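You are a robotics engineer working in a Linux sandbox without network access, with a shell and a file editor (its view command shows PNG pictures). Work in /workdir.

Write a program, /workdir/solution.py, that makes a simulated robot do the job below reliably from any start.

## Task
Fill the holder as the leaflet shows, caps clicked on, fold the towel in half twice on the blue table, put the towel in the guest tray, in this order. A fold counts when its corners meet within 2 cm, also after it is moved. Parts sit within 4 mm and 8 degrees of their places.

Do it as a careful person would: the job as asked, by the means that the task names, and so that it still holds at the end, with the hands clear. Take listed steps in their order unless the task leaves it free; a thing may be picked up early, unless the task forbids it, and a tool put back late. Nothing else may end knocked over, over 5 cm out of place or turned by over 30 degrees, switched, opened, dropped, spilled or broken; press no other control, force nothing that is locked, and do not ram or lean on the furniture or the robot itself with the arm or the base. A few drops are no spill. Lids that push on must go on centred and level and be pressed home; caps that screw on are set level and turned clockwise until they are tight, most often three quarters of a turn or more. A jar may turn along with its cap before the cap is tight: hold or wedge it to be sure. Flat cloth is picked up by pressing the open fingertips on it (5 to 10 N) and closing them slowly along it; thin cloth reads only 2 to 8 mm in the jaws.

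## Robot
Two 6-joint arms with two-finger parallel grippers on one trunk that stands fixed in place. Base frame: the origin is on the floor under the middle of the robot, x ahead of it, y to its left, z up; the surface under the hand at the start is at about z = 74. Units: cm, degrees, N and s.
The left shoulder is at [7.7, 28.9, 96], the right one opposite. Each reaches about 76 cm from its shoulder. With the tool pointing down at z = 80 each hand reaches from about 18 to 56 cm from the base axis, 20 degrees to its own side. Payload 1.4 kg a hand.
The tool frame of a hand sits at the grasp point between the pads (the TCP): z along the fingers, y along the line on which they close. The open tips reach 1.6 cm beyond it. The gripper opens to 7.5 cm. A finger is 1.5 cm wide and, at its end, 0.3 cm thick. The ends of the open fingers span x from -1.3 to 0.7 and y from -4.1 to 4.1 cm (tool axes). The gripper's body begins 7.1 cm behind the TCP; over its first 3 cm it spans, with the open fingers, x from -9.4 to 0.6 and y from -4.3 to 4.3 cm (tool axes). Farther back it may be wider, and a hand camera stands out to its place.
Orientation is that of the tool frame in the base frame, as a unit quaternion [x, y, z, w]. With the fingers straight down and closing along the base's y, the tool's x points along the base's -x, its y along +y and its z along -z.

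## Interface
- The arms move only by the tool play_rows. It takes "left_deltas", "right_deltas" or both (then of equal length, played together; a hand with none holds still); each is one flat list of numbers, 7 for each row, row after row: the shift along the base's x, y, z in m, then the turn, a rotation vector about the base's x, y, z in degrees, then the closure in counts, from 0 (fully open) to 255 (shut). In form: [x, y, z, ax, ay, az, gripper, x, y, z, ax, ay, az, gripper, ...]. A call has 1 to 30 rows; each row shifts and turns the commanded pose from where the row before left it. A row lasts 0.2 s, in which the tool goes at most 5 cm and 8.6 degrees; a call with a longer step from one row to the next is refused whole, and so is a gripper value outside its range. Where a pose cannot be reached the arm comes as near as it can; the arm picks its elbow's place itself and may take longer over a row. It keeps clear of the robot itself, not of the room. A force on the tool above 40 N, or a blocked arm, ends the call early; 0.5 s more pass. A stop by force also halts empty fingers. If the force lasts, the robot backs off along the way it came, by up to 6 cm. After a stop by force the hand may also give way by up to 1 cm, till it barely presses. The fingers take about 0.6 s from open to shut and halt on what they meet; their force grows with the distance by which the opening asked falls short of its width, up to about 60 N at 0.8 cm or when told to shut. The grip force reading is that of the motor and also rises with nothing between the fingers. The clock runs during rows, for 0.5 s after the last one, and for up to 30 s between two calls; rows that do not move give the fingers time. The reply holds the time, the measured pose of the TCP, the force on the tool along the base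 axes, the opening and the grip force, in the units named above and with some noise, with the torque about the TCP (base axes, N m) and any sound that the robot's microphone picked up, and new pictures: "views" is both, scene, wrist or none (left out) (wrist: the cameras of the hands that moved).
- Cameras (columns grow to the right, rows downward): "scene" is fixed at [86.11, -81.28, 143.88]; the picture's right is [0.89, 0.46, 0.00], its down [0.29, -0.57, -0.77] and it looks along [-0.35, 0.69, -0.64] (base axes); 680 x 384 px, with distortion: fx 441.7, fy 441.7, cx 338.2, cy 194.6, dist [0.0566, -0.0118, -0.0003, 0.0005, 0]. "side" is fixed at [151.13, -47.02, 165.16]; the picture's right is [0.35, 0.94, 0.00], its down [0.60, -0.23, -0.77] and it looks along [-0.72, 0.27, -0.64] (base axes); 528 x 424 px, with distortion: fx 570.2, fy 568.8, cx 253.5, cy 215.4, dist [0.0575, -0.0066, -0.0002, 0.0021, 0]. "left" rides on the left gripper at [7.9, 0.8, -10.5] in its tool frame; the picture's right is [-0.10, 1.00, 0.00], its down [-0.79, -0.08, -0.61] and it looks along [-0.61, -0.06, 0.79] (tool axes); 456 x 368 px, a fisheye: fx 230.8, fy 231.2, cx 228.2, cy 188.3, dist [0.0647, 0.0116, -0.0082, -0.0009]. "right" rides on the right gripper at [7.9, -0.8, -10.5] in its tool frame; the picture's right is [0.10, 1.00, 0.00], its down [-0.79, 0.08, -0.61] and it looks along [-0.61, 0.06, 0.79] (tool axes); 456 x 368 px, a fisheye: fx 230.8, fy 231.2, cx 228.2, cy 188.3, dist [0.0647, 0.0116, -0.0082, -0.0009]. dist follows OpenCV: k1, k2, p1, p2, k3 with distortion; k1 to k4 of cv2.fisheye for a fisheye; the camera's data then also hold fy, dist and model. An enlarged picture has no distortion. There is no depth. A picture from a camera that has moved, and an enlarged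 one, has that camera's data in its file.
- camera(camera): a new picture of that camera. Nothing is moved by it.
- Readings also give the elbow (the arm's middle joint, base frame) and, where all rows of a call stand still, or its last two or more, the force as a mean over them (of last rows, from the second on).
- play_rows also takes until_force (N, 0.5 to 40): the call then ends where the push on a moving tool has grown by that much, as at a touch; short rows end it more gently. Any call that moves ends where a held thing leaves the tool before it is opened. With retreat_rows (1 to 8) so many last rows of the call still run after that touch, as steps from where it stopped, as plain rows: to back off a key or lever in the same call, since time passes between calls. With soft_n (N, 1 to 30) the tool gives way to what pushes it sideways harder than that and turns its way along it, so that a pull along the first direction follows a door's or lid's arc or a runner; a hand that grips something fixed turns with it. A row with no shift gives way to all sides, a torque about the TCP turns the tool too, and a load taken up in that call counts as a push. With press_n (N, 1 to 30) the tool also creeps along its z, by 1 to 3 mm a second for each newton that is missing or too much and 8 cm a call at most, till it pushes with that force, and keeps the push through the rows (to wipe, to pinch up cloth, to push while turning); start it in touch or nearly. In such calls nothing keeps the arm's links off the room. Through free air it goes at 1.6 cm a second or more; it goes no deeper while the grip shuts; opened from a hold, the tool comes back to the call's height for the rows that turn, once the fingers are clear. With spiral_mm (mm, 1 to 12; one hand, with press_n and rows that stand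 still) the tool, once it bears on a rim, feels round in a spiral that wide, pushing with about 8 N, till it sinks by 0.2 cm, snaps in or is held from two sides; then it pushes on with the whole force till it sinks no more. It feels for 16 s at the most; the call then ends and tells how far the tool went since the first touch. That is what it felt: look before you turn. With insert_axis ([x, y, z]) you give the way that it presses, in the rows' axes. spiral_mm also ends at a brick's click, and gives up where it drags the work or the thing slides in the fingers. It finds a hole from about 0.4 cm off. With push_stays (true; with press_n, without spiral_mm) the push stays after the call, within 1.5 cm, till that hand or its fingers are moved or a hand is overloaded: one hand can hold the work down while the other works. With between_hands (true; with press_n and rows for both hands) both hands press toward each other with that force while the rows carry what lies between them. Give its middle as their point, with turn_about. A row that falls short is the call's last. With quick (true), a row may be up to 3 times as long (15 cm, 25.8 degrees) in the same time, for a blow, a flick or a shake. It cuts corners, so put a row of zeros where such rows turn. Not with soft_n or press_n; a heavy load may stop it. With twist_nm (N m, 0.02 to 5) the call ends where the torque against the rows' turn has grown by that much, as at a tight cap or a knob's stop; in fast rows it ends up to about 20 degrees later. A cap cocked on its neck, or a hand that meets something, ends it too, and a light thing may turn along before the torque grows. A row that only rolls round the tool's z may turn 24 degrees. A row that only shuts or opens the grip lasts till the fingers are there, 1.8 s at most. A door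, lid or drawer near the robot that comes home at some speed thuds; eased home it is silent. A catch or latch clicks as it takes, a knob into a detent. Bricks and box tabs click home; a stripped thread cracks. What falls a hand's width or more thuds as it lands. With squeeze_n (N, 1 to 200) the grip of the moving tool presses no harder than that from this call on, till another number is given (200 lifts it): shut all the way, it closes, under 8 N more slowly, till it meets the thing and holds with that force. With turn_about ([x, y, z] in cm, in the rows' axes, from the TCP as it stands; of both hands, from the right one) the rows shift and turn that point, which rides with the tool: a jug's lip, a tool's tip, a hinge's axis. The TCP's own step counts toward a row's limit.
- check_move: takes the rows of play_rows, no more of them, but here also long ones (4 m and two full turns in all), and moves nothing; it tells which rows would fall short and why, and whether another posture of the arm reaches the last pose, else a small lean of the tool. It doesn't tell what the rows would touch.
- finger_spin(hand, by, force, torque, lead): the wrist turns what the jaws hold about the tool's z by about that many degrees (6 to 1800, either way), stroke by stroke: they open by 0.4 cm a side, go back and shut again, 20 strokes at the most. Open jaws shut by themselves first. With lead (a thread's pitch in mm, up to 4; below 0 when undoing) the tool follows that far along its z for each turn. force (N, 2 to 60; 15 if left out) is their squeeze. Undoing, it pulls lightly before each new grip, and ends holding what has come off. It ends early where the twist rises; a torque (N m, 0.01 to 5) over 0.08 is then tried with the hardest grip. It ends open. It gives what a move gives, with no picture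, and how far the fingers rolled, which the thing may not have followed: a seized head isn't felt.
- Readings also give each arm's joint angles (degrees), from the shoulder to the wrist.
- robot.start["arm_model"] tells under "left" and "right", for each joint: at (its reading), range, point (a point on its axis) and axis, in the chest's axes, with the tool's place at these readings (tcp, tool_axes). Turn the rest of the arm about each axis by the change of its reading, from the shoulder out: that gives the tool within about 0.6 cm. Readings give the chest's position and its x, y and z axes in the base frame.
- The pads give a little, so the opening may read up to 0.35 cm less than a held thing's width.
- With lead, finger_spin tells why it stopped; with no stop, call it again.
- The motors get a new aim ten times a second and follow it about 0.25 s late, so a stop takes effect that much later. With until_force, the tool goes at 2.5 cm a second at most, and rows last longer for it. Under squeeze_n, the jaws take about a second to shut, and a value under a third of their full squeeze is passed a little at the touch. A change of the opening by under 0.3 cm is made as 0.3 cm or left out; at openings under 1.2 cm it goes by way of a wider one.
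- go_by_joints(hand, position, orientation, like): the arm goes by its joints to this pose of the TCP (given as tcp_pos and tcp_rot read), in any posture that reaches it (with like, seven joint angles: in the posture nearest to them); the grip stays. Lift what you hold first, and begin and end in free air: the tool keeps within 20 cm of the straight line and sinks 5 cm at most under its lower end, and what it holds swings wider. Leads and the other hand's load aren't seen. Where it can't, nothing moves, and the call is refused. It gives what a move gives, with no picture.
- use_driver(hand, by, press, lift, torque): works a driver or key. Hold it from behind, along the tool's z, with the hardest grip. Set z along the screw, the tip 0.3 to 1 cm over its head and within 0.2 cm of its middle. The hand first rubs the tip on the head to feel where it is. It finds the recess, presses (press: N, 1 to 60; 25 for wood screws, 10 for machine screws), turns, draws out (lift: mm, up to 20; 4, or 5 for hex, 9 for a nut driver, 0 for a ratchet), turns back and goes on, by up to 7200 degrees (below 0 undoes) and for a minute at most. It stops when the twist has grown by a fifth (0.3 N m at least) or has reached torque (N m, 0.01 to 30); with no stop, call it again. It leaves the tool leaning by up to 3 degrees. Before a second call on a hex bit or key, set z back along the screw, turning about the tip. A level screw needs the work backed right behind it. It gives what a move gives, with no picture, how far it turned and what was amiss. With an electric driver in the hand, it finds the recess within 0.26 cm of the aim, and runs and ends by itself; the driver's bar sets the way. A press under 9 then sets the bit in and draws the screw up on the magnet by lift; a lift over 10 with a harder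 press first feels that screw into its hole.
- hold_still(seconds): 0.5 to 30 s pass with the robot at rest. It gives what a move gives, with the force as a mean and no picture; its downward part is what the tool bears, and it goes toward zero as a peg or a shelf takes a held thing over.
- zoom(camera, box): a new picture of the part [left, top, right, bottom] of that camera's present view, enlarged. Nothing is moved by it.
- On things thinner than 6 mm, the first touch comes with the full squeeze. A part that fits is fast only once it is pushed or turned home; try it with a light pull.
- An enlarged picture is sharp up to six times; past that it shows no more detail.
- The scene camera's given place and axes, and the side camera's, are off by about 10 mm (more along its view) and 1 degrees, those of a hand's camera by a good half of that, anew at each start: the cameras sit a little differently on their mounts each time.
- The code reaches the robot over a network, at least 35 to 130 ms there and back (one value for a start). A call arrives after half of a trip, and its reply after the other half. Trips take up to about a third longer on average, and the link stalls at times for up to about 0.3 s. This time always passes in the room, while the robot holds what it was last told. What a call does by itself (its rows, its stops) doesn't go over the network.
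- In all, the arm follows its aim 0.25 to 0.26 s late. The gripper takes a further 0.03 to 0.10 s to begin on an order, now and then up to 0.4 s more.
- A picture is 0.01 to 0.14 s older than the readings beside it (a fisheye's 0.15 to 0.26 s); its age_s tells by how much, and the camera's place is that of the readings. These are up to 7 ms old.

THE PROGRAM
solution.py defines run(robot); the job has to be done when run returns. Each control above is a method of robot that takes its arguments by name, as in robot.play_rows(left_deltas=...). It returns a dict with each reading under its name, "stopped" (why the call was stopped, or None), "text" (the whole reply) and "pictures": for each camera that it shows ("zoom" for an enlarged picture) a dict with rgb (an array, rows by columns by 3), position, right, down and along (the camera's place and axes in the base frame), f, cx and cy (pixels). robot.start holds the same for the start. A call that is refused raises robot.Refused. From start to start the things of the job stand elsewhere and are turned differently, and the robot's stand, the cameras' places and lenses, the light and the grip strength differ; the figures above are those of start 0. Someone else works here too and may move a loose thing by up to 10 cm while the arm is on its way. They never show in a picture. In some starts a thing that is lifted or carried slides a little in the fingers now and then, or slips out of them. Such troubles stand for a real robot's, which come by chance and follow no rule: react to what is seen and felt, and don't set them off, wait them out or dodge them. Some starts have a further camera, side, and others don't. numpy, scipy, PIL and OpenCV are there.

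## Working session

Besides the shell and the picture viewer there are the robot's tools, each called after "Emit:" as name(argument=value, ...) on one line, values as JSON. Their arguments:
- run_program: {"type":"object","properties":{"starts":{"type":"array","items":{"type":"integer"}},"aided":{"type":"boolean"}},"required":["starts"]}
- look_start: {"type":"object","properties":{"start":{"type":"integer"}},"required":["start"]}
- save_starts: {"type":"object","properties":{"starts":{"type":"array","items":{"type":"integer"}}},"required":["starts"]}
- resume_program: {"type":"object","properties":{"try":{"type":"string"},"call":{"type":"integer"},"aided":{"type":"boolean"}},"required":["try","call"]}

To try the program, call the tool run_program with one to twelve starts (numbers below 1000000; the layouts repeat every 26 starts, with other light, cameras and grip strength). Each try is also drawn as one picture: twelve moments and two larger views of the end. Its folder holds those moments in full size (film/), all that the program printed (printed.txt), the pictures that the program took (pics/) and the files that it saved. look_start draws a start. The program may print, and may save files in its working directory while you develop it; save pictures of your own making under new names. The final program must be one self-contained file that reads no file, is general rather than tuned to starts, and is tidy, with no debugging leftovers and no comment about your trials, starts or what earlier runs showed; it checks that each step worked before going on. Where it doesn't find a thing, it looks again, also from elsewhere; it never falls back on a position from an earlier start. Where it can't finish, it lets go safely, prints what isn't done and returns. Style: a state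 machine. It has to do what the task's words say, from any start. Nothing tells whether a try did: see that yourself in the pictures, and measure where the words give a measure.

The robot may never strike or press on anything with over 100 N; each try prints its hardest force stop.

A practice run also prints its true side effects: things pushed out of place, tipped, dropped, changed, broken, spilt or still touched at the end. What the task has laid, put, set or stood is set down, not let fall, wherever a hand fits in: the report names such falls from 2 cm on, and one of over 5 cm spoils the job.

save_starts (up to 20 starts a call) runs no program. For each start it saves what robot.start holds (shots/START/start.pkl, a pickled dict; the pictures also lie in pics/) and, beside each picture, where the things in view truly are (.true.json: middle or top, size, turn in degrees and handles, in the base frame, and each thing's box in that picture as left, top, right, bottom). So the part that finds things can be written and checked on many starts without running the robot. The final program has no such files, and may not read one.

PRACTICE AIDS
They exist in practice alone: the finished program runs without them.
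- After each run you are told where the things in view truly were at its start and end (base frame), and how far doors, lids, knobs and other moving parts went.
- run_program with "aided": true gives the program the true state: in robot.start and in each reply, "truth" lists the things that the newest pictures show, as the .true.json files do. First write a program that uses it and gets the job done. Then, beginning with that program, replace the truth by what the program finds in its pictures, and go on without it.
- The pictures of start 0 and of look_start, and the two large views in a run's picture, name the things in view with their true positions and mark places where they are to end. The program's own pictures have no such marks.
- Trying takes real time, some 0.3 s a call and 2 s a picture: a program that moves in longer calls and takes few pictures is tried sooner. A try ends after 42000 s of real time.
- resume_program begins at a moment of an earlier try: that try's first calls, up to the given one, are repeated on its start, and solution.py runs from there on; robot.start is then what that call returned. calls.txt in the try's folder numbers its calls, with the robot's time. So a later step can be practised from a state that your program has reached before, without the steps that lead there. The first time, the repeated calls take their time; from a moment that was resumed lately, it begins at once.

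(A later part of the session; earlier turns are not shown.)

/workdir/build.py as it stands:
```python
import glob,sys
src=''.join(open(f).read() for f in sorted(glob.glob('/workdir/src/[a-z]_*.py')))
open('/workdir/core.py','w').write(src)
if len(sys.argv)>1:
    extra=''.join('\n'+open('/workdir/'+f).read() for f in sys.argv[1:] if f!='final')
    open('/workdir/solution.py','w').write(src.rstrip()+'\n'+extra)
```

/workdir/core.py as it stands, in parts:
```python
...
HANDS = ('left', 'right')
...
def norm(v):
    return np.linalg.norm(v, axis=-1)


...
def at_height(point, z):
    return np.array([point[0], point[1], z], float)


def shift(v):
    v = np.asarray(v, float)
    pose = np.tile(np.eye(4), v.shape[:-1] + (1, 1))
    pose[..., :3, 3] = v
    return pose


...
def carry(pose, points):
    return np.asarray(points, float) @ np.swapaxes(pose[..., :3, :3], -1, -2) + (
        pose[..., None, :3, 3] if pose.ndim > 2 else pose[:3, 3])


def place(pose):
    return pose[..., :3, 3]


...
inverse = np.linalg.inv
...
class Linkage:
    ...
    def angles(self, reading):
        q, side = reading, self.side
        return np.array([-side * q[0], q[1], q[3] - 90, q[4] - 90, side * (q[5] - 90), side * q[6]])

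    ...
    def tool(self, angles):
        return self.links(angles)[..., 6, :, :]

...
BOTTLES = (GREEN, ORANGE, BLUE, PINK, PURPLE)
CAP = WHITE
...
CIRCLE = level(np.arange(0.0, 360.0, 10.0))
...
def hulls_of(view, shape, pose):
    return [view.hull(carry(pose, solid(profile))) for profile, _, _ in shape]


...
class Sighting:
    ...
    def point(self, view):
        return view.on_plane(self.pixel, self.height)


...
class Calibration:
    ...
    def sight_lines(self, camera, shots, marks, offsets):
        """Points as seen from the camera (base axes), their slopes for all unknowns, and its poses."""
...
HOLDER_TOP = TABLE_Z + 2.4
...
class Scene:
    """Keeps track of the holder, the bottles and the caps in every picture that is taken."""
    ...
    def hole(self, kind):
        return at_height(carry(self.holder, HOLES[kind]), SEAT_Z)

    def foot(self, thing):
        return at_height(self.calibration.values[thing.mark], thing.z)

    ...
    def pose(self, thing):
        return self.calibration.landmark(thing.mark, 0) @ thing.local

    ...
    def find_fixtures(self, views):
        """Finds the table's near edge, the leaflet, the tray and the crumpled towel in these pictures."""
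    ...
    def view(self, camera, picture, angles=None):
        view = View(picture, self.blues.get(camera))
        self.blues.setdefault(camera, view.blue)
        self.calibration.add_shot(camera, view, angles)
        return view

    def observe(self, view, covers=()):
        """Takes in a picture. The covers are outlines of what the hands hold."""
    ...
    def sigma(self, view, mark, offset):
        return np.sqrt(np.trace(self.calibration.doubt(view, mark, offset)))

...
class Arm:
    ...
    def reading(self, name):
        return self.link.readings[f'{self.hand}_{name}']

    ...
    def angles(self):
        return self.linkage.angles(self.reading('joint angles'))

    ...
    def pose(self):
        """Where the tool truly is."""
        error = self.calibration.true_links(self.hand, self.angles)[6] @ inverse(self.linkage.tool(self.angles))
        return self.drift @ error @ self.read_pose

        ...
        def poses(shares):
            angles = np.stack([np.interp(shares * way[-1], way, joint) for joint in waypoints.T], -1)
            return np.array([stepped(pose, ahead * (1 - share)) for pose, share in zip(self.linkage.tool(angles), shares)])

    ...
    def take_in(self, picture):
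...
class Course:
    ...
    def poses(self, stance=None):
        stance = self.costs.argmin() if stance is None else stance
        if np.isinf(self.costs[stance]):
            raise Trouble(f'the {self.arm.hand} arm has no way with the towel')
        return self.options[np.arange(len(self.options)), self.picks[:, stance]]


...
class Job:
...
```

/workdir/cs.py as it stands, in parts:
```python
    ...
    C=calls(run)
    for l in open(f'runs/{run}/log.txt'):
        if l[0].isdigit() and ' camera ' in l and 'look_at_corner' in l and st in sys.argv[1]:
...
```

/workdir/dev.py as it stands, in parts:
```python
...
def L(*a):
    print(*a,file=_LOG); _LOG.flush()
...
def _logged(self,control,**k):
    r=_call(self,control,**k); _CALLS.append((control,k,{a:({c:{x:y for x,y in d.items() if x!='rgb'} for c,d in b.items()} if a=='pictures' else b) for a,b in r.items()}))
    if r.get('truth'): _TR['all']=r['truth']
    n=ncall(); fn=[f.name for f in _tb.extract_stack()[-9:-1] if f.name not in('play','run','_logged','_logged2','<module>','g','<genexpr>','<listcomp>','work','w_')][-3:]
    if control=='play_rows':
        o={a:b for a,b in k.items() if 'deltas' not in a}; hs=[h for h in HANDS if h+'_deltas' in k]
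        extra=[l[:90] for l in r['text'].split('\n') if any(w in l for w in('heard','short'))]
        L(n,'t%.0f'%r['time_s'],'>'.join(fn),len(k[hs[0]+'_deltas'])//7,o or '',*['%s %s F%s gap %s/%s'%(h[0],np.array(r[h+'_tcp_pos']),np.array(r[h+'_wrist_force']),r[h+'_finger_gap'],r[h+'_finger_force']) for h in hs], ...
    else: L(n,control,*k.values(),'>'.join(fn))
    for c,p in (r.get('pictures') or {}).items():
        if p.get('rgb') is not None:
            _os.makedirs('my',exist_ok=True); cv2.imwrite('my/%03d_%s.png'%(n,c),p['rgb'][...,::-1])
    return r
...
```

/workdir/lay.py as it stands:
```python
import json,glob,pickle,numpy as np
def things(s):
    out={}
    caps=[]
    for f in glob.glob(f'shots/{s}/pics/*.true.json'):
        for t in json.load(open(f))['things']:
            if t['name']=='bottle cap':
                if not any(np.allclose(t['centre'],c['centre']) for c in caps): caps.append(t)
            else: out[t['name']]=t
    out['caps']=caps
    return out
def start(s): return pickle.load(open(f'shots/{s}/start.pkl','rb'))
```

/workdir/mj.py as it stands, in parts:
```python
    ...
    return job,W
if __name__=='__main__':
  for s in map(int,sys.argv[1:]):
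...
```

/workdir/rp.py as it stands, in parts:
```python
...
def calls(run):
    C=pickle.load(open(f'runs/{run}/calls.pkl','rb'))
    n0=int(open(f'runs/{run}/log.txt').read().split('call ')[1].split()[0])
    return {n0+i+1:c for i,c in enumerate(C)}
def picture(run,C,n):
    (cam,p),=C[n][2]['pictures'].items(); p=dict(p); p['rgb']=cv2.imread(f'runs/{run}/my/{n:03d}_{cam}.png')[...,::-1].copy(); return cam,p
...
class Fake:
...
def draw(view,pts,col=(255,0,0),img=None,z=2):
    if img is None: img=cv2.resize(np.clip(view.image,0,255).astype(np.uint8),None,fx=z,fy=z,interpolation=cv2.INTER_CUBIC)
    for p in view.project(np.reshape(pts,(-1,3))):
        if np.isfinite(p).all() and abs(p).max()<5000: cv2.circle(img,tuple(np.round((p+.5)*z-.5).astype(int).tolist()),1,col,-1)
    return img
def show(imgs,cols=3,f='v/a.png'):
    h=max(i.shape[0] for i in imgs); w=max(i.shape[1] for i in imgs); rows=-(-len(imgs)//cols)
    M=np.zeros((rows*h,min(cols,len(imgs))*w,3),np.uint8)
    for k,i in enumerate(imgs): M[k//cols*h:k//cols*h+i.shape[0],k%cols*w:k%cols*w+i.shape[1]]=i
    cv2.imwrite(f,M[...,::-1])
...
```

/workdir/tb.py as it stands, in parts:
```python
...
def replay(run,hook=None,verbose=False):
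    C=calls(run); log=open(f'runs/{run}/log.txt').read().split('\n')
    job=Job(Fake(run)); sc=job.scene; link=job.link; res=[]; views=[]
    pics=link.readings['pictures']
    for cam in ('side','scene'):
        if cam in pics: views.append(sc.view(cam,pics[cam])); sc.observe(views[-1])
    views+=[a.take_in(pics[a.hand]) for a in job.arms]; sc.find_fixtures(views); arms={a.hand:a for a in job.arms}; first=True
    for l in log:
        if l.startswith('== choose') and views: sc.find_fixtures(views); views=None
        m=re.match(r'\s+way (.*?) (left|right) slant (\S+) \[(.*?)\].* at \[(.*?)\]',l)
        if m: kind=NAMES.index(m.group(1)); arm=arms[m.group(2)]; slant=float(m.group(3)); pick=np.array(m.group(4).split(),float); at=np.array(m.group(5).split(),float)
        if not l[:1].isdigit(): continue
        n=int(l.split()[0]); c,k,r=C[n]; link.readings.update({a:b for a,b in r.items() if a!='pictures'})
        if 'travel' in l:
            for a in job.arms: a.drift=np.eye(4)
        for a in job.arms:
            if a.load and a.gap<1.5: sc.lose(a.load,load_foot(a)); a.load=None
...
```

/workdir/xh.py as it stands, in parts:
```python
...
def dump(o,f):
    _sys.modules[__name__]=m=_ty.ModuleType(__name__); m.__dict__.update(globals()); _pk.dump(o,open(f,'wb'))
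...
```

```bash
cd /workdir && cat > r1.py <<'E'
"""replay the survey's pictures offline"""
from rp import *
run=sys.argv[1]; last=int(sys.argv[2]) if len(sys.argv)>2 else 26
def replay(run,last,verbose=True,pics=None):
    C=calls(run); job=Job(Fake(run)); scene=job.scene; cal=scene.calibration; P=job.link.readings['pictures']; views=[]
    def note(tag,v):
        views.append(v)
        if verbose: print(tag,v.camera,'bear',sum(b[0]==v.camera and b[1]==v.shot for b in cal.bearings),'holder',None if scene.holder_mark is None else cal.values[scene.holder_mark],cal.values[cal.blocks[v.camera]][:6],[(t.kind,t.attitude,*scene.foot(t)[:2].round(1),round(t.support,1)) for t in scene.things if t.kind!=CAP])
        if pics is not None:
            im=draw(v,np.zeros((1,3)),z=1.5)
            for t in scene.things:
                for h in hulls_of(v,t.shape,scene.pose(t)): cv2.polylines(im,[np.round((np.array(h)+.5)*1.5).astype(np.int32).reshape(-1,1,2)],True,(255,0,0),1)
            if scene.holder_mark is not None: draw(v,np.concatenate([at_height(scene.hole(k),HOLDER_TOP)+CIRCLE*2.2 for k in BOTTLES]),(0,255,0),im,1.5)
            pics.append(im)
    for camera in ('side','scene'):
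        if camera in P: v=scene.view(camera,P[camera]); scene.observe(v); note(0,v)
    for a in job.arms: note(0,a.take_in(P[a.hand]))
    scene.find_fixtures(views)
    for n in range(1,last+1):
        job.link.readings.update(C[n][2])
        if C[n][0]=='camera':
            cam,p=picture(run,C,n); a=job.left if cam=='left' else job.right; note(n,a.take_in(p))
    return job
if __name__=='__main__':
    pics=[]; job=replay(run,last,True,pics); pickle.dump(pics,open('v/pics.pkl','wb'))
    s=int(run.split('start')[1]); T=lay.things(s if os.path.exists(f'shots/{s}') else s%26)
    print({k:(v.get('centre'),v.get('tilt'),v.get('turn')) for k,v in T.items() if k!='caps'},[c['centre'] for c in T['caps']])
    show(pics[:6])
E
python build.py dev.py; python r1.py 062_start165 | cut -c1-420
```

```text
0 side bear 8 holder [ 62.    2.7 -89. ] [-0.  0.  0. -0.  0. -0.] [(0, 0, 51.6, 16.6, 0.5), (1, 0, 67.9, 28.2, 0.6), (2, 0, 55.4, 24.0, 0.4), (3, 0, 35.8, 41.9, 0.7), (4, 0, 66.3, 40.2, 0.7)]
0 scene bear 8 holder [ 62.65   2.57 -89.53] [-0.36 -0.05 -0.6  -0.37 -0.44  0.38] [(0, 0, 52.0, 16.3, 1.3), (1, 0, 68.2, 27.8, 1.4), (2, 0, 55.8, 23.5, 1.2), (3, 0, 36.4, 41.2, 1.5), (4, 0, 66.4, 39.7, 1.5)]
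0 left bear 4 holder [ 60.42   2.18 -90.1 ] [-0.53  1.64  0.79  1.63 -3.3   3.88] [(1, 0, 66.3, 27.5, 1.4), (2, 0, 53.7, 23.3, 1.2), (4, 0, 64.7, 39.4, 2.3)]
0 right bear 4 holder [ 59.59   3.54 -90.62] [-1.1  -0.72 -0.51 -1.04 -3.73 -1.87] [(1, 0, 65.6, 28.6, 1.4), (4, 0, 64.1, 40.5, 2.3)]
3 right bear 3 holder [ 59.4    3.55 -90.67] [-1.51 -0.81 -0.55 -0.96 -3.23 -0.75] [(1, 0, 65.4, 28.6, 1.4), (2, 0, 62.3, 24.0, 0.2), (4, 0, 73.2, 39.4, 0.3)]
5 right bear 1 holder [ 59.44   3.6  -90.67] [-1.43 -0.58 -0.39 -0.58 -2.98  0.42] [(1, 0, 65.5, 28.7, 1.4), (2, 0, 62.2, 24.1, 0.2), (4, 0, 72.3, 39.1, 0.3), (0, 90, 64.1, 12.2, 0.1)]
7 right bear 11 holder [ 57.42   3.38 -91.52] [-0.65 -0.14  0.67  0.05 -0.28 -1.11] [(2, 0, 58.3, 22.7, 0.2), (4, 0, 68.2, 37.7, 1.1), (0, 90, 63.6, 13.7, 0.9), (0, 0, 54.0, 15.3, 0.3), (1, 0, 69.5, 25.1, 0.3), (3, 90, 38.2, 41.2, 0.3), (4, 90, 72.6, 50.5, 0.4)]
9 right bear 14 holder [ 64.21   1.2  -91.  ] [-0.52  0.54 -0.39  0.08  0.43 -1.26] [(2, 0, 57.7, 22.1, 1.0), (4, 0, 68.1, 37.7, 1.1), (0, 0, 54.0, 15.2, 1.1), (1, 0, 69.8, 25.6, 1.1), (3, 90, 38.3, 41.0, 1.1), (4, 90, 72.4, 50.2, 0.4), (0, 90, 53.7, 22.7, 0.2), (1, 90, 73.1, 36.2, 0.2), (3, 0, 38.6, 39.8, 0.6)]
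11 right bear 14 holder [ 64.25   1.21 -91.03] [-0.48  0.16  0.5  -1.09  0.75 -1.38] [(2, 0, 57.7, 22.4, 1.8), (4, 0, 68.4, 38.3, 1.9), (0, 0, 53.9, 15.3, 1.9), (1, 0, 70.0, 26.2, 1.9), (3, 90, 38.3, 41.1, 1.9), (4, 90, 73.0, 52.4, 1.2), (0, 90, 53.8, 22.4, 1.0), (1, 90, 73.4, 37.1, 0.2), (3, 0, 38.6, 40.1, 1.4)]
13 right bear 8 holder [ 64.26   1.25 -90.84] [-0.41  0.    0.56 -1.23  0.82 -1.32] [(2, 0, 57.6, 22.4, 2.6), (4, 0, 68.1, 37.8, 2.7), (0, 0, 53.9, 15.3, 2.7), (1, 0, 69.9, 26.3, 2.7), (3, 90, 38.2, 41.2, 1.9), (3, 0, 38.5, 40.1, 1.4)]
16 left bear 4 holder [ 64.27   1.23 -90.88] [-0.6   1.75  0.35  2.37 -0.3   1.76] [(2, 0, 57.7, 22.3, 2.6), (4, 0, 68.2, 37.8, 2.7), (0, 0, 53.9, 15.2, 2.7), (1, 0, 69.9, 26.2, 2.7), (3, 90, 38.3, 41.2, 1.9), (3, 0, 38.6, 40.1, 1.4), (0, 90, 51.5, 17.0, 0.3), (1, 90, 63.4, 28.2, 0.4), (4, 90, 60.8, 38.8, 0.4)]
18 left bear 0 holder [ 64.12   1.21 -90.73] [-0.72  2.22  0.49  1.65  0.13  2.29] [(2, 0, 57.5, 22.3, 2.6), (4, 0, 67.9, 37.7, 2.7), (0, 0, 53.7, 15.2, 2.7), (1, 0, 69.7, 26.2, 2.7), (3, 90, 38.0, 41.1, 1.9), (3, 0, 38.3, 40.0, 1.4), (0, 90, 50.9, 17.0, 0.3), (1, 90, 62.9, 28.1, 0.4), (4, 90, 60.3, 38.6, 0.4)]
20 left bear 8 holder [ 64.3    1.21 -90.89] [-1.34  2.01 -0.18  2.8   1.94  3.01] [(1, 0, 70.0, 26.2, 2.7), (3, 90, 38.3, 41.1, 1.9), (3, 0, 38.6, 40.0, 1.4), (0, 90, 50.5, 17.6, 1.1), (1, 90, 64.6, 28.8, 1.2), (4, 90, 62.5, 39.5, 1.2), (4, 0, 61.2, 37.9, 0.3)]
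22 left bear 5 holder [ 63.97   1.37 -90.9 ] [-0.96  3.11 -0.52  1.76  3.08  2.39] [(1, 0, 69.6, 26.4, 2.7), (3, 90, 38.0, 41.3, 1.9), (3, 0, 38.3, 40.2, 1.4), (0, 90, 51.4, 17.9, 1.1), (1, 90, 65.7, 29.0, 1.2), (4, 90, 63.7, 39.9, 1.2), (4, 0, 62.3, 38.3, 0.3), (0, 90, 55.8, 9.5, 0.2), (2, 90, 57.6, 20.7, 0.2)]
24 left bear 0 holder [ 63.95   1.37 -90.89] [-0.91  3.1  -0.56  1.75  3.1   2.3 ] [(1, 0, 69.6, 26.4, 2.7), (3, 90, 38.0, 41.3, 1.9), (3, 0, 38.3, 40.2, 1.4), (0, 90, 51.4, 17.9, 1.1), (1, 90, 65.7, 29.0, 1.2), (4, 90, 63.8, 39.9, 1.2), (4, 0, 62.4, 38.3, 0.3), (2, 90, 57.6, 20.6, 0.2)]
26 left bear 5 holder [ 63.84   1.45 -90.79] [-0.91  3.03 -0.44  1.69  3.15  2.27] [(3, 90, 37.8, 41.3, 1.9), (3, 0, 38.1, 40.2, 1.4), (0, 90, 52.0, 17.6, 1.9), (1, 90, 65.5, 29.1, 1.2), (4, 90, 63.6, 39.9, 1.2), (4, 0, 62.2, 38.3, 0.3), (2, 90, 57.4, 20.7, 0.2)]
{'mini shampoo bottle': ([52.2, 16.8, 77.6], 0, None), 'mini hair oil bottle': ([68.2, 28.1, 77.6], 0, None), 'mini body wash bottle': ([55.9, 23.9, 77.6], 0, None), 'mini lotion bottle': ([36.8, 41.5, 77.6], 0, None), 'talc shaker': ([66.5, 39.8, 77.3], 0, None), 'towel': ([44.9, -0.2, 76.2], None, None), 'blue table': (None, None, None), 'tray': (None, None, None), 'guest tray': ([49.3, -31.7, 75.4], 0, None), 'bot
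```

View /workdir/v/a.png

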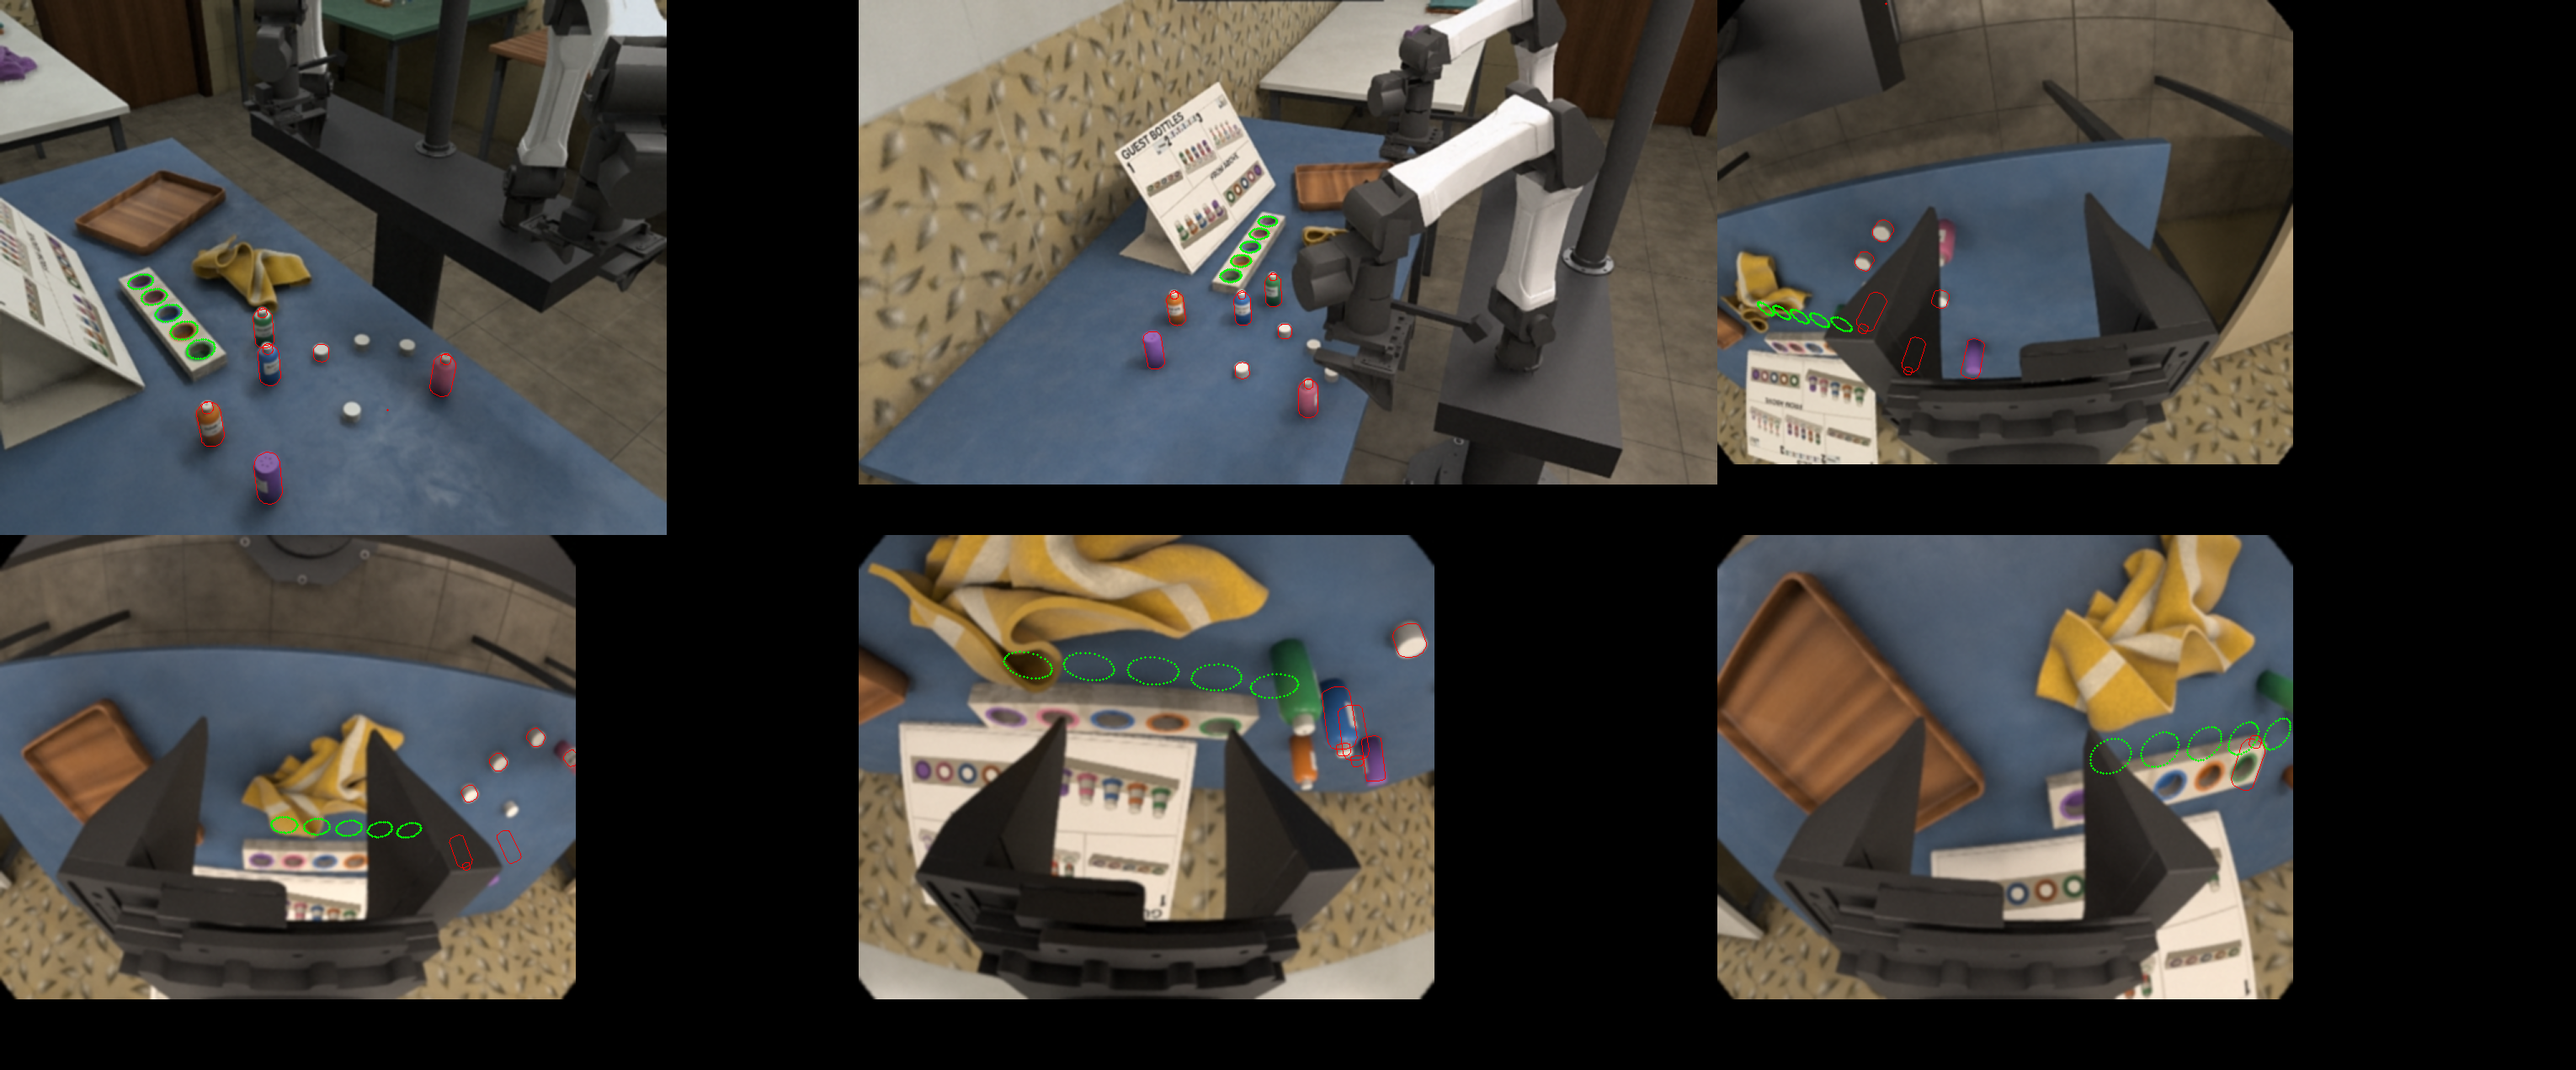

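```bash
cd /workdir && cat > r2.py <<'E'
from r1 import *
c0=Scene.candidates
def c(self,view,s):
    m=c0(self,view,s)
    if view.camera in HANDS and sys._getframe(1).f_code.co_name=='lock_on': print('   ',view.camera,s.kind,s.attitude,s.pixel,'q %.2f'%s.quality,s.point(view),[(self.foot(t)[:2],round(self.sigma(view,t.mark,t.offset),2),round(t.support,1)) for t in m])
    return m
Scene.candidates=c
job=replay(run,0)
T=lay.things(165); print([c['centre'] for c in T['caps']])
E
python r2.py 062_start165 | cut -c1-200; cat mjall; sed -n 1,80p mj.py
```

```text
0 side bear 8 holder [ 62.    2.7 -89. ] [-0.  0.  0. -0.  0. -0.] [(0, 0, 51.6, 16.6, 0.5), (1, 0, 67.9, 28.2, 0.6), (2, 0, 55.4, 24.0, 0.4), (3, 0, 35.8, 41.9, 0.7), (4, 0, 66.3, 40.2, 0.7)]
0 scene bear 8 holder [ 62.65   2.57 -89.53] [-0.36 -0.05 -0.6  -0.37 -0.44  0.38] [(0, 0, 52.0, 16.3, 1.3), (1, 0, 68.2, 27.8, 1.4), (2, 0, 55.8, 23.5, 1.2), (3, 0, 36.4, 41.2, 1.5), (4, 0, 66.4, 39.
    left 4 0 [202.64 282.09] q 0.77 [66.49 40.06 77.3 ] [(array([66.44, 39.7 ]), 6.09, 1.5)]
    left 5 0 [115.54 206.61] q 0.70 [41.4  26.05 74.85] [(array([46.56, 24.68]), 1.8, 1.2)]
    left 5 0 [130.34 182.63] q 0.61 [35.97 31.55 74.85] []
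    left 5 0 [175.76 236.58] q 0.25 [50.97 36.41 74.85] [(array([50.36, 36.92]), 1.12, 0.7)]
0 left bear 4 holder [ 60.42   2.18 -90.1 ] [-0.53  1.64  0.79  1.63 -3.3   3.88] [(1, 0, 66.3, 27.5, 1.4), (2, 0, 53.7, 23.3, 1.2), (4, 0, 64.7, 39.4, 2.3)]
    right 5 0 [371.12 204.32] q 0.75 [43.78 24.52 74.85] [(array([44.45, 24.4 ]), 6.03, 2.0), (array([38.7 , 29.49]), 6.14, 0.6), (array([51.56, 35.3 ]), 6.91, 0.3)]
    right 5 0 [394.03 179.31] q 0.70 [37.22 26.64 74.85] [(array([44.45, 24.4 ]), 6.03, 2.0), (array([38.7 , 29.49]), 6.14, 0.6)]
    right 5 0 [423.74 160.01] q 0.63 [32.02 31.52 74.85] [(array([38.7 , 29.49]), 6.14, 0.6)]
    right 5 0 [403.71 216.99] q 0.61 [46.7  36.05 74.85] [(array([44.45, 24.4 ]), 6.03, 2.0), (array([38.7 , 29.49]), 6.14, 0.6), (array([51.56, 35.3 ]), 6.91, 0.3)]
    right 5 0 [451.95 176.29] q 0.26 [34.25 43.16 74.85] []
0 right bear 4 holder [ 59.59   3.54 -90.62] [-1.1  -0.72 -0.51 -1.04 -3.73 -1.87] [(1, 0, 65.6, 28.6, 1.4), (4, 0, 64.1, 40.5, 2.3)]
[[40.2, 27.5, 74.8], [46.8, 25.1, 74.8], [35.2, 32.8, 74.8], [50.5, 37.2, 74.8]]
#!/bin/bash
cd /workdir; python build.py; (python mj.py 0 2 4 6 8 10 12 14 16 18 20 22 24 > /tmp/a.txt & python mj.py 1 3 5 7 9 11 13 15 17 19 21 23 25 > /tmp/b.txt; wait); sort -n /tmp/a.txt /tmp/b.txt
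from rp import *
import time
def mockjob(s):
    class F:
        class Refused(Exception): pass
        start=lay.start(s)
    job=Job(F()); sc=job.scene; T=lay.things(s); t=T['blue table']; W=flat_pose(*t['top'][:2],t['yaw'])
    sc.table=W@shift([0,-35.5,0]); sc.holder_mark=sc.calibration.add_landmark(*carry(W,[0,-1.5,0])[:2],t['yaw'])
    sc.tray=flat_pose(*T['tray']['top'][:2],T['tray']['yaw']); sc.leaflet=W@shift([0,5,0])
    for k in BOTTLES: th=sc.add(k,sc.hole(k),5); th.seated=th.capped=True
    return job,W
if __name__=='__main__':
  for s in map(int,sys.argv[1:]):
    job,W=mockjob(s); arms=job.arms; t0=time.time(); f=lambda F:(place(F)[:2].round(0),'un',carry(inverse(W),place(F))[:2].round(1),round(wrap(azimuth(F[:3,0])-azimuth(W[:3,1]))))
    try: S,d=spreading_site(arms); print(s,"spread",*f(S)[1:],d,end=" ")
    except Trouble as e: print(s,e,end=' | ')
    try:
        F,sd=folding_site(arms); t1=time.time(); cs=Corner.pair(F); c1=[cheapest(hem_course(a,g,(c,FIRST_FOLD)) for g in (1,-1)) for a,c in zip(arms,cs)]; c0=[cheapest(hem_course(a,g,(p,PEEL),(c,FIRST_FOLD)) for g in (1,-1)) for a,p,c in zip(arms,Corner.pair(S),cs)]; print([round(c.cost,1) for c in c0],feasible(c0),end=' '); fl,en=cs[::sd]
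        print('fold',*f(F),sd,[(round(c.cost,1),c.facing) for c in c1],'flip',[round(Course.along(a,5,(fl,SECOND_FOLD)).cost,1) for a in arms],end=' ')
        for a in arms:
            B=Berth(a,-sd); c=Course.along(a,7,(en,LIFT_STACK)).costs+B.costs; k=c.argmin()
            if c[k]<99: print(a.hand[0],round(c[k],1),TILTS[k],end=' ')
        print('%.0fs'%(t1-t0))
    except Trouble as e: print(e,[(a.hand[0],sd,round(Berth(a,sd).costs.min(),1)) for a in arms for sd in(1,-1)])
```

```bash
cd /workdir && python -c "
import lay
for s in (9,165): T=lay.things(s); print([c['centre'] for c in T['caps']],T['talc shaker']['centre'])
"; for d in runs/0[2-6]*; do [ -f $d/calls.pkl ] && [ -f $d/start.pkl ] && head -1 $d/log.txt | grep -q "survey call 0" && echo -n "$(basename $d) "; done; cat > r3.py <<'E'
from r1 import *
def stats(cal):
    out=[]
    for camera in cal.shots:
        seen=[b[1:] for b in cal.bearings if b[0]==camera]
        if not seen: out.append((camera[0],0)); continue
        shots,marks,offsets,weights=(np.array(c) for c in zip(*seen)); lines,slopes,poses=cal.sight_lines(camera,shots,marks,offsets)
        w=weights@np.swapaxes(poses[:,:3,:3],1,2)/norm(lines)[:,None,None]; m=norm((w@lines[...,None])[...,0]); b=cal.blocks[camera]
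        out.append('%s n%d bad%d pr%.0f'%(camera[:2],len(m),(m>4).sum(),(((cal.values-cal.means)/cal.sigmas)[b]**2).sum()))
    return out
for run in sys.argv[3:]:
    C=calls(run); n=int([l for l in open(f'runs/{run}/log.txt') if l.startswith('== choose')][0].split()[3])
    job=replay(run,n,False); sc=job.scene; T=lay.things(int(run.split('start')[1])%26)
    P=np.array([t['centre'] for k,t in T.items() if 'bottle' in k and 'holder' not in k or 'talc' in k]+[c['centre'] for c in T['caps']])
    F=np.array([sc.foot(t) for t in sc.things if t.known]); d=norm((F[:,None]-P)[...,:2]).min(1)
    print(run,len(F),'/',len(P),'err %.2f max %.2f'%(d.mean(),d.max()),stats(sc.calibration),flush=True)
E
```

```text
[[40.2, 27.5, 74.8], [46.8, 25.1, 74.8], [35.2, 32.8, 74.8], [50.5, 37.2, 74.8]] [66.5, 39.8, 77.3]
[[40.2, 27.5, 74.8], [46.8, 25.1, 74.8], [35.2, 32.8, 74.8], [50.5, 37.2, 74.8]] [66.5, 39.8, 77.3]
023_start0 023_start11 023_start16 023_start18 023_start24 023_start25 023_start29 023_start38 023_start4 023_start45 023_start7 023_start8 056_start52 056_start53 056_start54 056_start56 056_start57 056_start59 056_start60 056_start64 056_start66 056_start70 056_start71 056_start76 057_start100 057_start81 057_start84 057_start87 057_start88 057_start89 057_start91 057_start93 057_start94 057_start95 057_start98 057_start99 058_start104 058_start105 058_start106 058_start107 058_start109 058_start110 058_start112 058_start115 058_start118 058_start121 058_start122 058_start127 060_start128 060_start130 060_start131 060_start134 060_start137 060_start138 060_start139 060_start142 060_start144 060_start146 060_start148 060_start149 062_start150 062_start151 062_start152 062_start153 062_start156 062_start157 062_start158 062_start161 062_start162 062_start163 062_start165 062_start167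 
```

```bash
cd /workdir && R=$(for d in runs/0[2-6]*; do [ -f $d/calls.pkl ] && [ -f $d/start.pkl ] && head -1 $d/log.txt | grep -q "survey call 0" && basename $d; done); echo "$R" > surveys.txt; cat > r3all <<'E'
#!/bin/bash
cd /workdir; python build.py; (python r3.py x 0 $(sed -n '1~2p' surveys.txt) > /tmp/a.txt 2>&1 & python r3.py x 0 $(sed -n '2~2p' surveys.txt) > /tmp/b.txt 2>&1; wait); sort /tmp/a.txt /tmp/b.txt > $1
E
chmod +x r3all; time ./r3all old.txt; tr -d "'[]," < old.txt | sed 's/_start/:/'
```

```text
023:0 9 / 9 err 0.63 max 0.69 si n7 bad0 pr0 sc n11 bad0 pr3 le n58 bad0 pr11 ri n43 bad1 pr7
023:11 9 / 9 err 0.11 max 0.25 si n7 bad0 pr2 sc n11 bad0 pr2 le n53 bad1 pr9 ri n51 bad0 pr9
023:16 9 / 9 err 0.36 max 0.44 si n7 bad0 pr1 sc n10 bad0 pr1 le n43 bad0 pr18 ri n52 bad0 pr8
023:18 9 / 9 err 0.65 max 0.70 si n8 bad1 pr1 sc n10 bad0 pr1 le n59 bad0 pr11 ri n59 bad1 pr5
023:24 8 / 9 err 0.80 max 0.93 si n7 bad0 pr2 sc n11 bad0 pr1 le n52 bad0 pr17 ri n59 bad7 pr13
023:25 9 / 9 err 0.35 max 0.50 si n6 bad0 pr0 sc n9 bad0 pr1 le n55 bad1 pr10 ri n71 bad0 pr7
023:29 9 / 9 err 0.27 max 0.36 si n8 bad1 pr2 sc n9 bad0 pr1 le n51 bad2 pr30 ri n49 bad2 pr14
023:38 9 / 9 err 0.11 max 0.24 si n5 bad0 pr0 sc n10 bad0 pr2 le n49 bad0 pr23 ri n64 bad0 pr9
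023:4 9 / 9 err 0.61 max 0.68 si n7 bad0 pr1 sc n11 bad0 pr2 le n63 bad0 pr5 ri n16 bad0 pr5
023:45 9 / 9 err 0.52 max 0.59 si n8 bad0 pr1 sc n12 bad0 pr2 le n54 bad1 pr11 ri n67 bad0 pr9
023:7 9 / 9 err 0.40 max 0.44 si n8 bad0 pr1 sc n11 bad0 pr3 le n70 bad3 pr10 ri n27 bad1 pr13
023:8 9 / 9 err 0.54 max 0.61 si n8 bad0 pr1 sc n11 bad0 pr3 le n63 bad2 pr10 ri n66 bad1 pr12
056:52 9 / 9 err 1.06 max 1.15 si n7 bad0 pr0 sc n9 bad0 pr2 le n54 bad0 pr10 ri n44 bad1 pr8
056:53 9 / 9 err 0.21 max 0.26 si n9 bad0 pr1 sc n9 bad0 pr2 le n65 bad1 pr9 ri n59 bad0 pr5
056:54 9 / 9 err 0.28 max 0.41 si n8 bad0 pr0 sc n11 bad0 pr0 le n54 bad0 pr15 ri n71 bad2 pr24
056:56 9 / 9 err 0.59 max 0.66 si n7 bad0 pr0 sc n10 bad0 pr1 le n55 bad0 pr7 ri n13 bad0 pr9
056:57 9 / 9 err 0.14 max 0.22 si n7 bad0 pr0 sc n12 bad0 pr1 le n64 bad0 pr10 ri n55 bad1 pr11
056:59 9 / 9 err 0.50 max 0.58 si n6 bad0 pr1 sc n11 bad0 pr1 le n63 bad0 pr5 ri n32 bad0 pr7
056:60 9 / 9 err 0.22 max 0.26 si n7 bad0 pr2 sc n10 bad0 pr3 le n71 bad3 pr9 ri n68 bad0 pr8
056:64 9 / 9 err 0.74 max 0.87 si n7 bad1 pr1 sc n9 bad0 pr3 le n60 bad0 pr15 ri n53 bad1 pr12
056:66 9 / 9 err 0.30 max 0.39 si n8 bad0 pr0 sc n11 bad0 pr0 le n55 bad0 pr29 ri n52 bad0 pr7
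056:70 9 / 9 err 0.44 max 0.58 si n8 bad0 pr0 sc n9 bad0 pr2 le n69 bad1 pr21 ri n68 bad11 pr10
056:71 9 / 9 err 0.22 max 0.31 si n9 bad0 pr1 sc n13 bad0 pr1 le n51 bad0 pr12 ri n69 bad3 pr17
056:76 8 / 9 err 0.45 max 0.55 si n6 bad0 pr1 sc n10 bad0 pr2 le n50 bad1 pr14 ri n56 bad0 pr14
057:100 9 / 9 err 0.15 max 0.30 si n6 bad0 pr1 sc n10 bad0 pr1 le n55 bad0 pr17 ri n49 bad1 pr8
057:81 9 / 9 err 0.61 max 0.70 si n8 bad0 pr1 sc n10 bad1 pr1 le n47 bad5 pr19 ri n57 bad2 pr23
057:84 9 / 9 err 0.27 max 1.22 si n9 bad0 pr1 sc n13 bad0 pr1 le n55 bad5 pr41 ri n67 bad0 pr17
057:87 9 / 9 err 0.34 max 0.41 si n7 bad0 pr0 sc n11 bad0 pr1 le n68 bad3 pr9 ri n57 bad1 pr10
057:88 9 / 9 err 0.39 max 0.50 si n9 bad0 pr1 sc n8 bad0 pr1 le n54 bad0 pr11 ri n44 bad0 pr8
057:89 9 / 9 err 0.63 max 0.78 si n7 bad0 pr0 sc n10 bad0 pr1 le n51 bad0 pr7 ri n48 bad4 pr26
057:91 9 / 9 err 0.70 max 0.85 si n7 bad0 pr0 sc n11 bad0 pr1 le n42 bad0 pr17 ri n50 bad0 pr12
057:93 9 / 9 err 0.55 max 0.61 si n9 bad0 pr1 sc n9 bad0 pr2 le n54 bad0 pr5 ri n50 bad0 pr9
057:94 9 / 9 err 0.30 max 0.43 si n7 bad0 pr1 sc n13 bad0 pr1 le n50 bad0 pr8 ri n50 bad2 pr11
057:95 9 / 9 err 0.90 max 0.96 si n10 bad0 pr0 sc n10 bad0 pr2 le n60 bad0 pr7 ri n50 bad0 pr5
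057:98 9 / 9 err 0.70 max 0.77 si n8 bad0 pr1 sc n12 bad0 pr2 le n53 bad0 pr10 ri n50 bad0 pr12
057:99 9 / 9 err 0.06 max 0.13 si n6 bad0 pr1 sc n11 bad0 pr2 le n48 bad1 pr14 ri n63 bad0 pr10
058:104 9 / 9 err 0.49 max 0.53 si n4 bad0 pr0 sc n10 bad0 pr2 le n52 bad1 pr11 ri n40 bad0 pr9
058:105 9 / 9 err 1.06 max 1.13 si n9 bad0 pr2 sc n11 bad1 pr1 le n57 bad0 pr23 ri n53 bad1 pr12
058:106 9 / 9 err 0.09 max 0.17 si n9 bad0 pr2 sc n11 bad0 pr2 le n57 bad0 pr7 ri n64 bad1 pr21
058:107 9 / 9 err 0.44 max 0.56 si n6 bad0 pr1 sc n9 bad0 pr0 le n50 bad0 pr17 ri n51 bad1 pr7
058:109 9 / 9 err 0.21 max 0.27 si n8 bad0 pr1 sc n13 bad0 pr2 le n54 bad0 pr13 ri n55 bad10 pr17
058:110 9 / 9 err 0.88 max 1.02 si n8 bad0 pr1 sc n12 bad0 pr1 le n58 bad2 pr15 ri n52 bad1 pr7
058:112 9 / 9 err 0.36 max 0.42 si n6 bad0 pr1 sc n7 bad0 pr1 le n66 bad1 pr9 ri n67 bad0 pr11
058:115 9 / 9 err 0.46 max 0.54 si n9 bad0 pr0 sc n11 bad0 pr1 le n59 bad0 pr9 ri n49 bad2 pr14
058:118 9 / 9 err 0.62 max 0.69 si n7 bad0 pr1 sc n12 bad0 pr1 le n55 bad1 pr11 ri n48 bad3 pr8
058:121 9 / 9 err 0.14 max 0.20 si n7 bad0 pr0 sc n8 bad0 pr1 le n61 bad0 pr12 ri n53 bad1 pr17
058:122 9 / 9 err 0.33 max 0.37 si n9 bad0 pr1 sc n8 bad0 pr2 le n54 bad3 pr7 ri n57 bad3 pr10
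058:127 9 / 9 err 0.44 max 0.52 si n9 bad1 pr1 sc n9 bad0 pr2 le n50 bad0 pr7 ri n52 bad1 pr9
060:128 8 / 9 err 1.38 max 1.50 si n4 bad0 pr0 sc n8 bad0 pr0 le n50 bad0 pr17 ri n53 bad1 pr15
060:130 9 / 9 err 0.48 max 0.53 si n6 bad0 pr0 sc n10 bad0 pr2 le n55 bad0 pr9 ri n50 bad3 pr12
060:131 9 / 9 err 0.30 max 0.37 si n9 bad0 pr1 sc n10 bad0 pr1 le n54 bad1 pr12 ri n64 bad1 pr9
060:134 9 / 9 err 0.77 max 0.81 si n8 bad0 pr0 sc n10 bad0 pr2 le n59 bad0 pr22 ri n11 bad0 pr4
060:137 9 / 9 err 0.54 max 0.62 si n8 bad0 pr0 sc n10 bad0 pr4 le n58 bad0 pr11 ri n35 bad0 pr18
060:138 9 / 9 err 0.46 max 0.51 si n7 bad0 pr0 sc n10 bad0 pr2 le n62 bad0 pr16 ri n66 bad2 pr7
060:139 9 / 9 err 0.53 max 0.62 si n7 bad0 pr0 sc n10 bad0 pr1 le n55 bad0 pr13 ri n56 bad0 pr24
060:142 9 / 9 err 0.88 max 1.07 si n4 bad0 pr0 sc n9 bad0 pr2 le n58 bad0 pr12 ri n70 bad0 pr14
060:144 9 / 9 err 0.50 max 0.56 si n10 bad0 pr1 sc n13 bad0 pr1 le n60 bad2 pr12 ri n51 bad1 pr11
060:146 9 / 9 err 0.28 max 0.44 si n10 bad0 pr2 sc n11 bad0 pr1 le n45 bad0 pr13 ri n46 bad0 pr7
060:148 9 / 9 err 0.33 max 0.38 si n10 bad0 pr0 sc n10 bad0 pr1 le n55 bad0 pr6 ri n60 bad1 pr4
060:149 9 / 9 err 0.32 max 0.35 si n6 bad0 pr1 sc n10 bad0 pr1 le n52 bad2 pr10 ri n57 bad0 pr15
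062:150 9 / 9 err 1.03 max 1.21 si n8 bad0 pr1 sc n11 bad0 pr3 le n64 bad0 pr7 ri n59 bad0 pr3
062:151 9 / 9 err 0.44 max 0.50 si n6 bad0 pr0 sc n11 bad0 pr1 le n55 bad1 pr13 ri n55 bad2 pr4
062:152 9 / 9 err 0.41 max 0.49 si n3 bad0 pr0 sc n10 bad0 pr1 le n54 bad0 pr19 ri n57 bad0 pr8
062:153 9 / 9 err 0.42 max 0.48 si n10 bad0 pr1 sc n9 bad0 pr1 le n51 bad0 pr26 ri n57 bad3 pr11
062:156 9 / 9 err 0.58 max 0.62 si n7 bad0 pr1 sc n11 bad0 pr3 le n52 bad0 pr11 ri n51 bad0 pr11
062:157 9 / 9 err 0.34 max 0.37 si n8 bad0 pr1 sc n12 bad0 pr1 le n51 bad1 pr12 ri n54 bad3 pr18
062:158 9 / 9 err 0.37 max 0.47 si n8 bad0 pr0 sc n11 bad0 pr2 le n56 bad0 pr10 ri n67 bad1 pr9
062:161 9 / 9 err 0.47 max 0.52 si n9 bad0 pr1 sc n13 bad0 pr1 le n53 bad0 pr24 ri n50 bad10 pr13
062:162 9 / 9 err 0.73 max 0.84 si n9 bad0 pr0 sc n13 bad0 pr2 le n58 bad0 pr20 ri n51 bad2 pr8
062:163 9 / 9 err 0.41 max 0.48 si n9 bad0 pr1 sc n11 bad0 pr4 le n54 bad0 pr3 ri n34 bad0 pr6
062:165 4 / 9 err 1.30 max 1.81 si n8 bad0 pr11 sc n8 bad0 pr8 le n26 bad0 pr16 ri n55 bad3 pr11
062:167 9 / 9 err 0.69 max 0.77 si n9 bad0 pr0 sc n11 bad0 pr2 le n46 bad3 pr17 ri n53 bad0 pr9
real	2m19.756s
user	4m31.871s
sys	0m0.908s
```

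```bash
cd /workdir && cat ed.py; python - <<'E'
import re
s=open('r1.py').read()
s=s.replace("def replay(run,last,verbose=True,pics=None):\n    C=calls(run); job=Job(Fake(run));","""def perturb(R,pics,D,L):
    R=dict(R); pics={c:dict(p) for c,p in pics.items()}
    for h in HANDS:
        if h+'_joint angles' not in R: continue
        a=L[h].angles(R[h+'_joint angles']); M=L[h].tool(a+D[h])@inverse(L[h].tool(a)); R[h+'_extra']=D[h]
        P=shift(R[h+'_tcp_pos']); P[:3,:3]=Rotation.from_quat(R[h+'_tcp_rot']).as_matrix(); P=M@P; R[h+'_tcp_pos']=place(P); R[h+'_tcp_rot']=Rotation.from_matrix(P[:3,:3]).as_quat(); R[h+'_M']=M
    return R
Arm.angles=property(lambda s:s.linkage.angles(s.reading('joint angles'))+s.link.readings.get(s.hand+'_extra',0))
def moved(p,M):
    p=dict(p); p['position']=carry(M,p['position'])
    for k in('right','down','along'): p[k]=M[:3,:3]@np.array(p[k])
    return p
def replay(run,last,verbose=True,pics=None,D=None):
    D=D or {h:np.zeros(6) for h in HANDS}
    C=calls(run); job=Job(Fake(run)); LK=job.scene.calibration.linkages; RD=job.link.readings; RD.update(perturb(RD,{},D,LK));""")
s=s.replace("a.take_in(P[a.hand])","a.take_in(moved(P[a.hand],RD[a.hand+'_M']))").replace("job.link.readings.update(C[n][2])","RD.update(perturb(C[n][2],{},D,LK))").replace("a.take_in(p)","a.take_in(moved(p,RD[cam+'_M']))")
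s=s.replace("run=sys.argv[1]; last=int(sys.argv[2]) if len(sys.argv)>2 else 26","run=sys.argv[1]; last=int(sys.argv[2]) if len(sys.argv)>2 else 26")
open('r1.py','w').write(s)
s=open('r3.py').read()
i=s.index('for run in sys.argv')
s=s[:i]+'''for run in sys.argv[3:]:
  C=calls(run); n=int([l for l in open(f'runs/{run}/log.txt') if l.startswith('== choose')][0].split()[3]); D=None; rng=np.random.default_rng(int(run.split('start')[1]))
  for k in range(1+int(sys.argv[2])):
    job=replay(run,n,False,None,D); sc=job.scene; T=lay.things(int(run.split('start')[1])%26); cal=sc.calibration
    if not k: E={h:cal.values[cal.blocks[h]][:6] for h in HANDS}
    P=np.array([t['centre'] for k,t in T.items() if 'bottle' in k and 'holder' not in k or 'talc' in k]+[c['centre'] for c in T['caps']])
    F=np.array([sc.foot(t) for t in sc.things if t.known]+[P[0]]); d=norm((F[:,None]-P)[...,:2]).min(1)
    print(run,k,len(F)-1,'/',len(P),'err %.2f max %.2f'%(d.mean(),d.max()),'lost',len(sc.last_known),stats(cal),'BAD' if len(F)-1!=len(P)-(int(run.split('start')[1])%26==24) or d.max()>2.2 or len(sc.last_known)>1 else '',flush=True)
    D={h:E[h]+rng.normal(0,1,6)*[1.2,1.2,1.2,3,3,3] for h in HANDS}
'''
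open('r3.py','w').write(s)
E
sed -i 's/r3.py x 0/r3.py x $2/g' r3all; time ./r3all old.txt 2; grep -c . old.txt; grep BAD old.txt | tr -d "'[],"
```

```text
def sub(f,a,b,n=1):
    f='/workdir/src/'+f if '/' not in f else f
    s=open(f).read(); assert s.count(a)>=1,(f,a); assert n!=1 or s.count(a)==1,('many',a); open(f,'w').write(s.replace(a,b))
def cut(f,start,end,new):
    """replace from the text start up to (not including) the text end"""
    f='/workdir/src/'+f
    s=open(f).read(); i=s.index(start); j=len(s) if end is None else s.index(end,i+1); open(f,'w').write(s[:i]+new+s[j:])
216
023_start18 1 9 / 9 err 14.18 max 140.56 lost 2 si n8 bad0 pr1 sc n10 bad0 pr2 le n58 bad0 pr14 ri n26 bad0 pr20 BAD
058_start127 2 10 / 9 err 3.29 max 31.94 lost 0 si n9 bad1 pr1 sc n9 bad0 pr2 le n54 bad0 pr10 ri n56 bad1 pr10 BAD
060_start131 2 11 / 9 err 4.75 max 11.42 lost 5 si n9 bad0 pr4 sc n10 bad0 pr2 le n38 bad1 pr32 ri n64 bad1 pr10 BAD
062_start165 0 4 / 9 err 0.90 max 1.80 lost 6 si n8 bad0 pr12 sc n8 bad0 pr11 le n23 bad0 pr21 ri n55 bad3 pr12 BAD
062_start165 2 2 / 9 err 1.64 max 3.39 lost 6 si n8 bad0 pr3 sc n8 bad0 pr6 le n21 bad1 pr16 ri n35 bad2 pr15 BAD
real	6m42.884s
user	13m6.493s
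sys	0m1.126s
```

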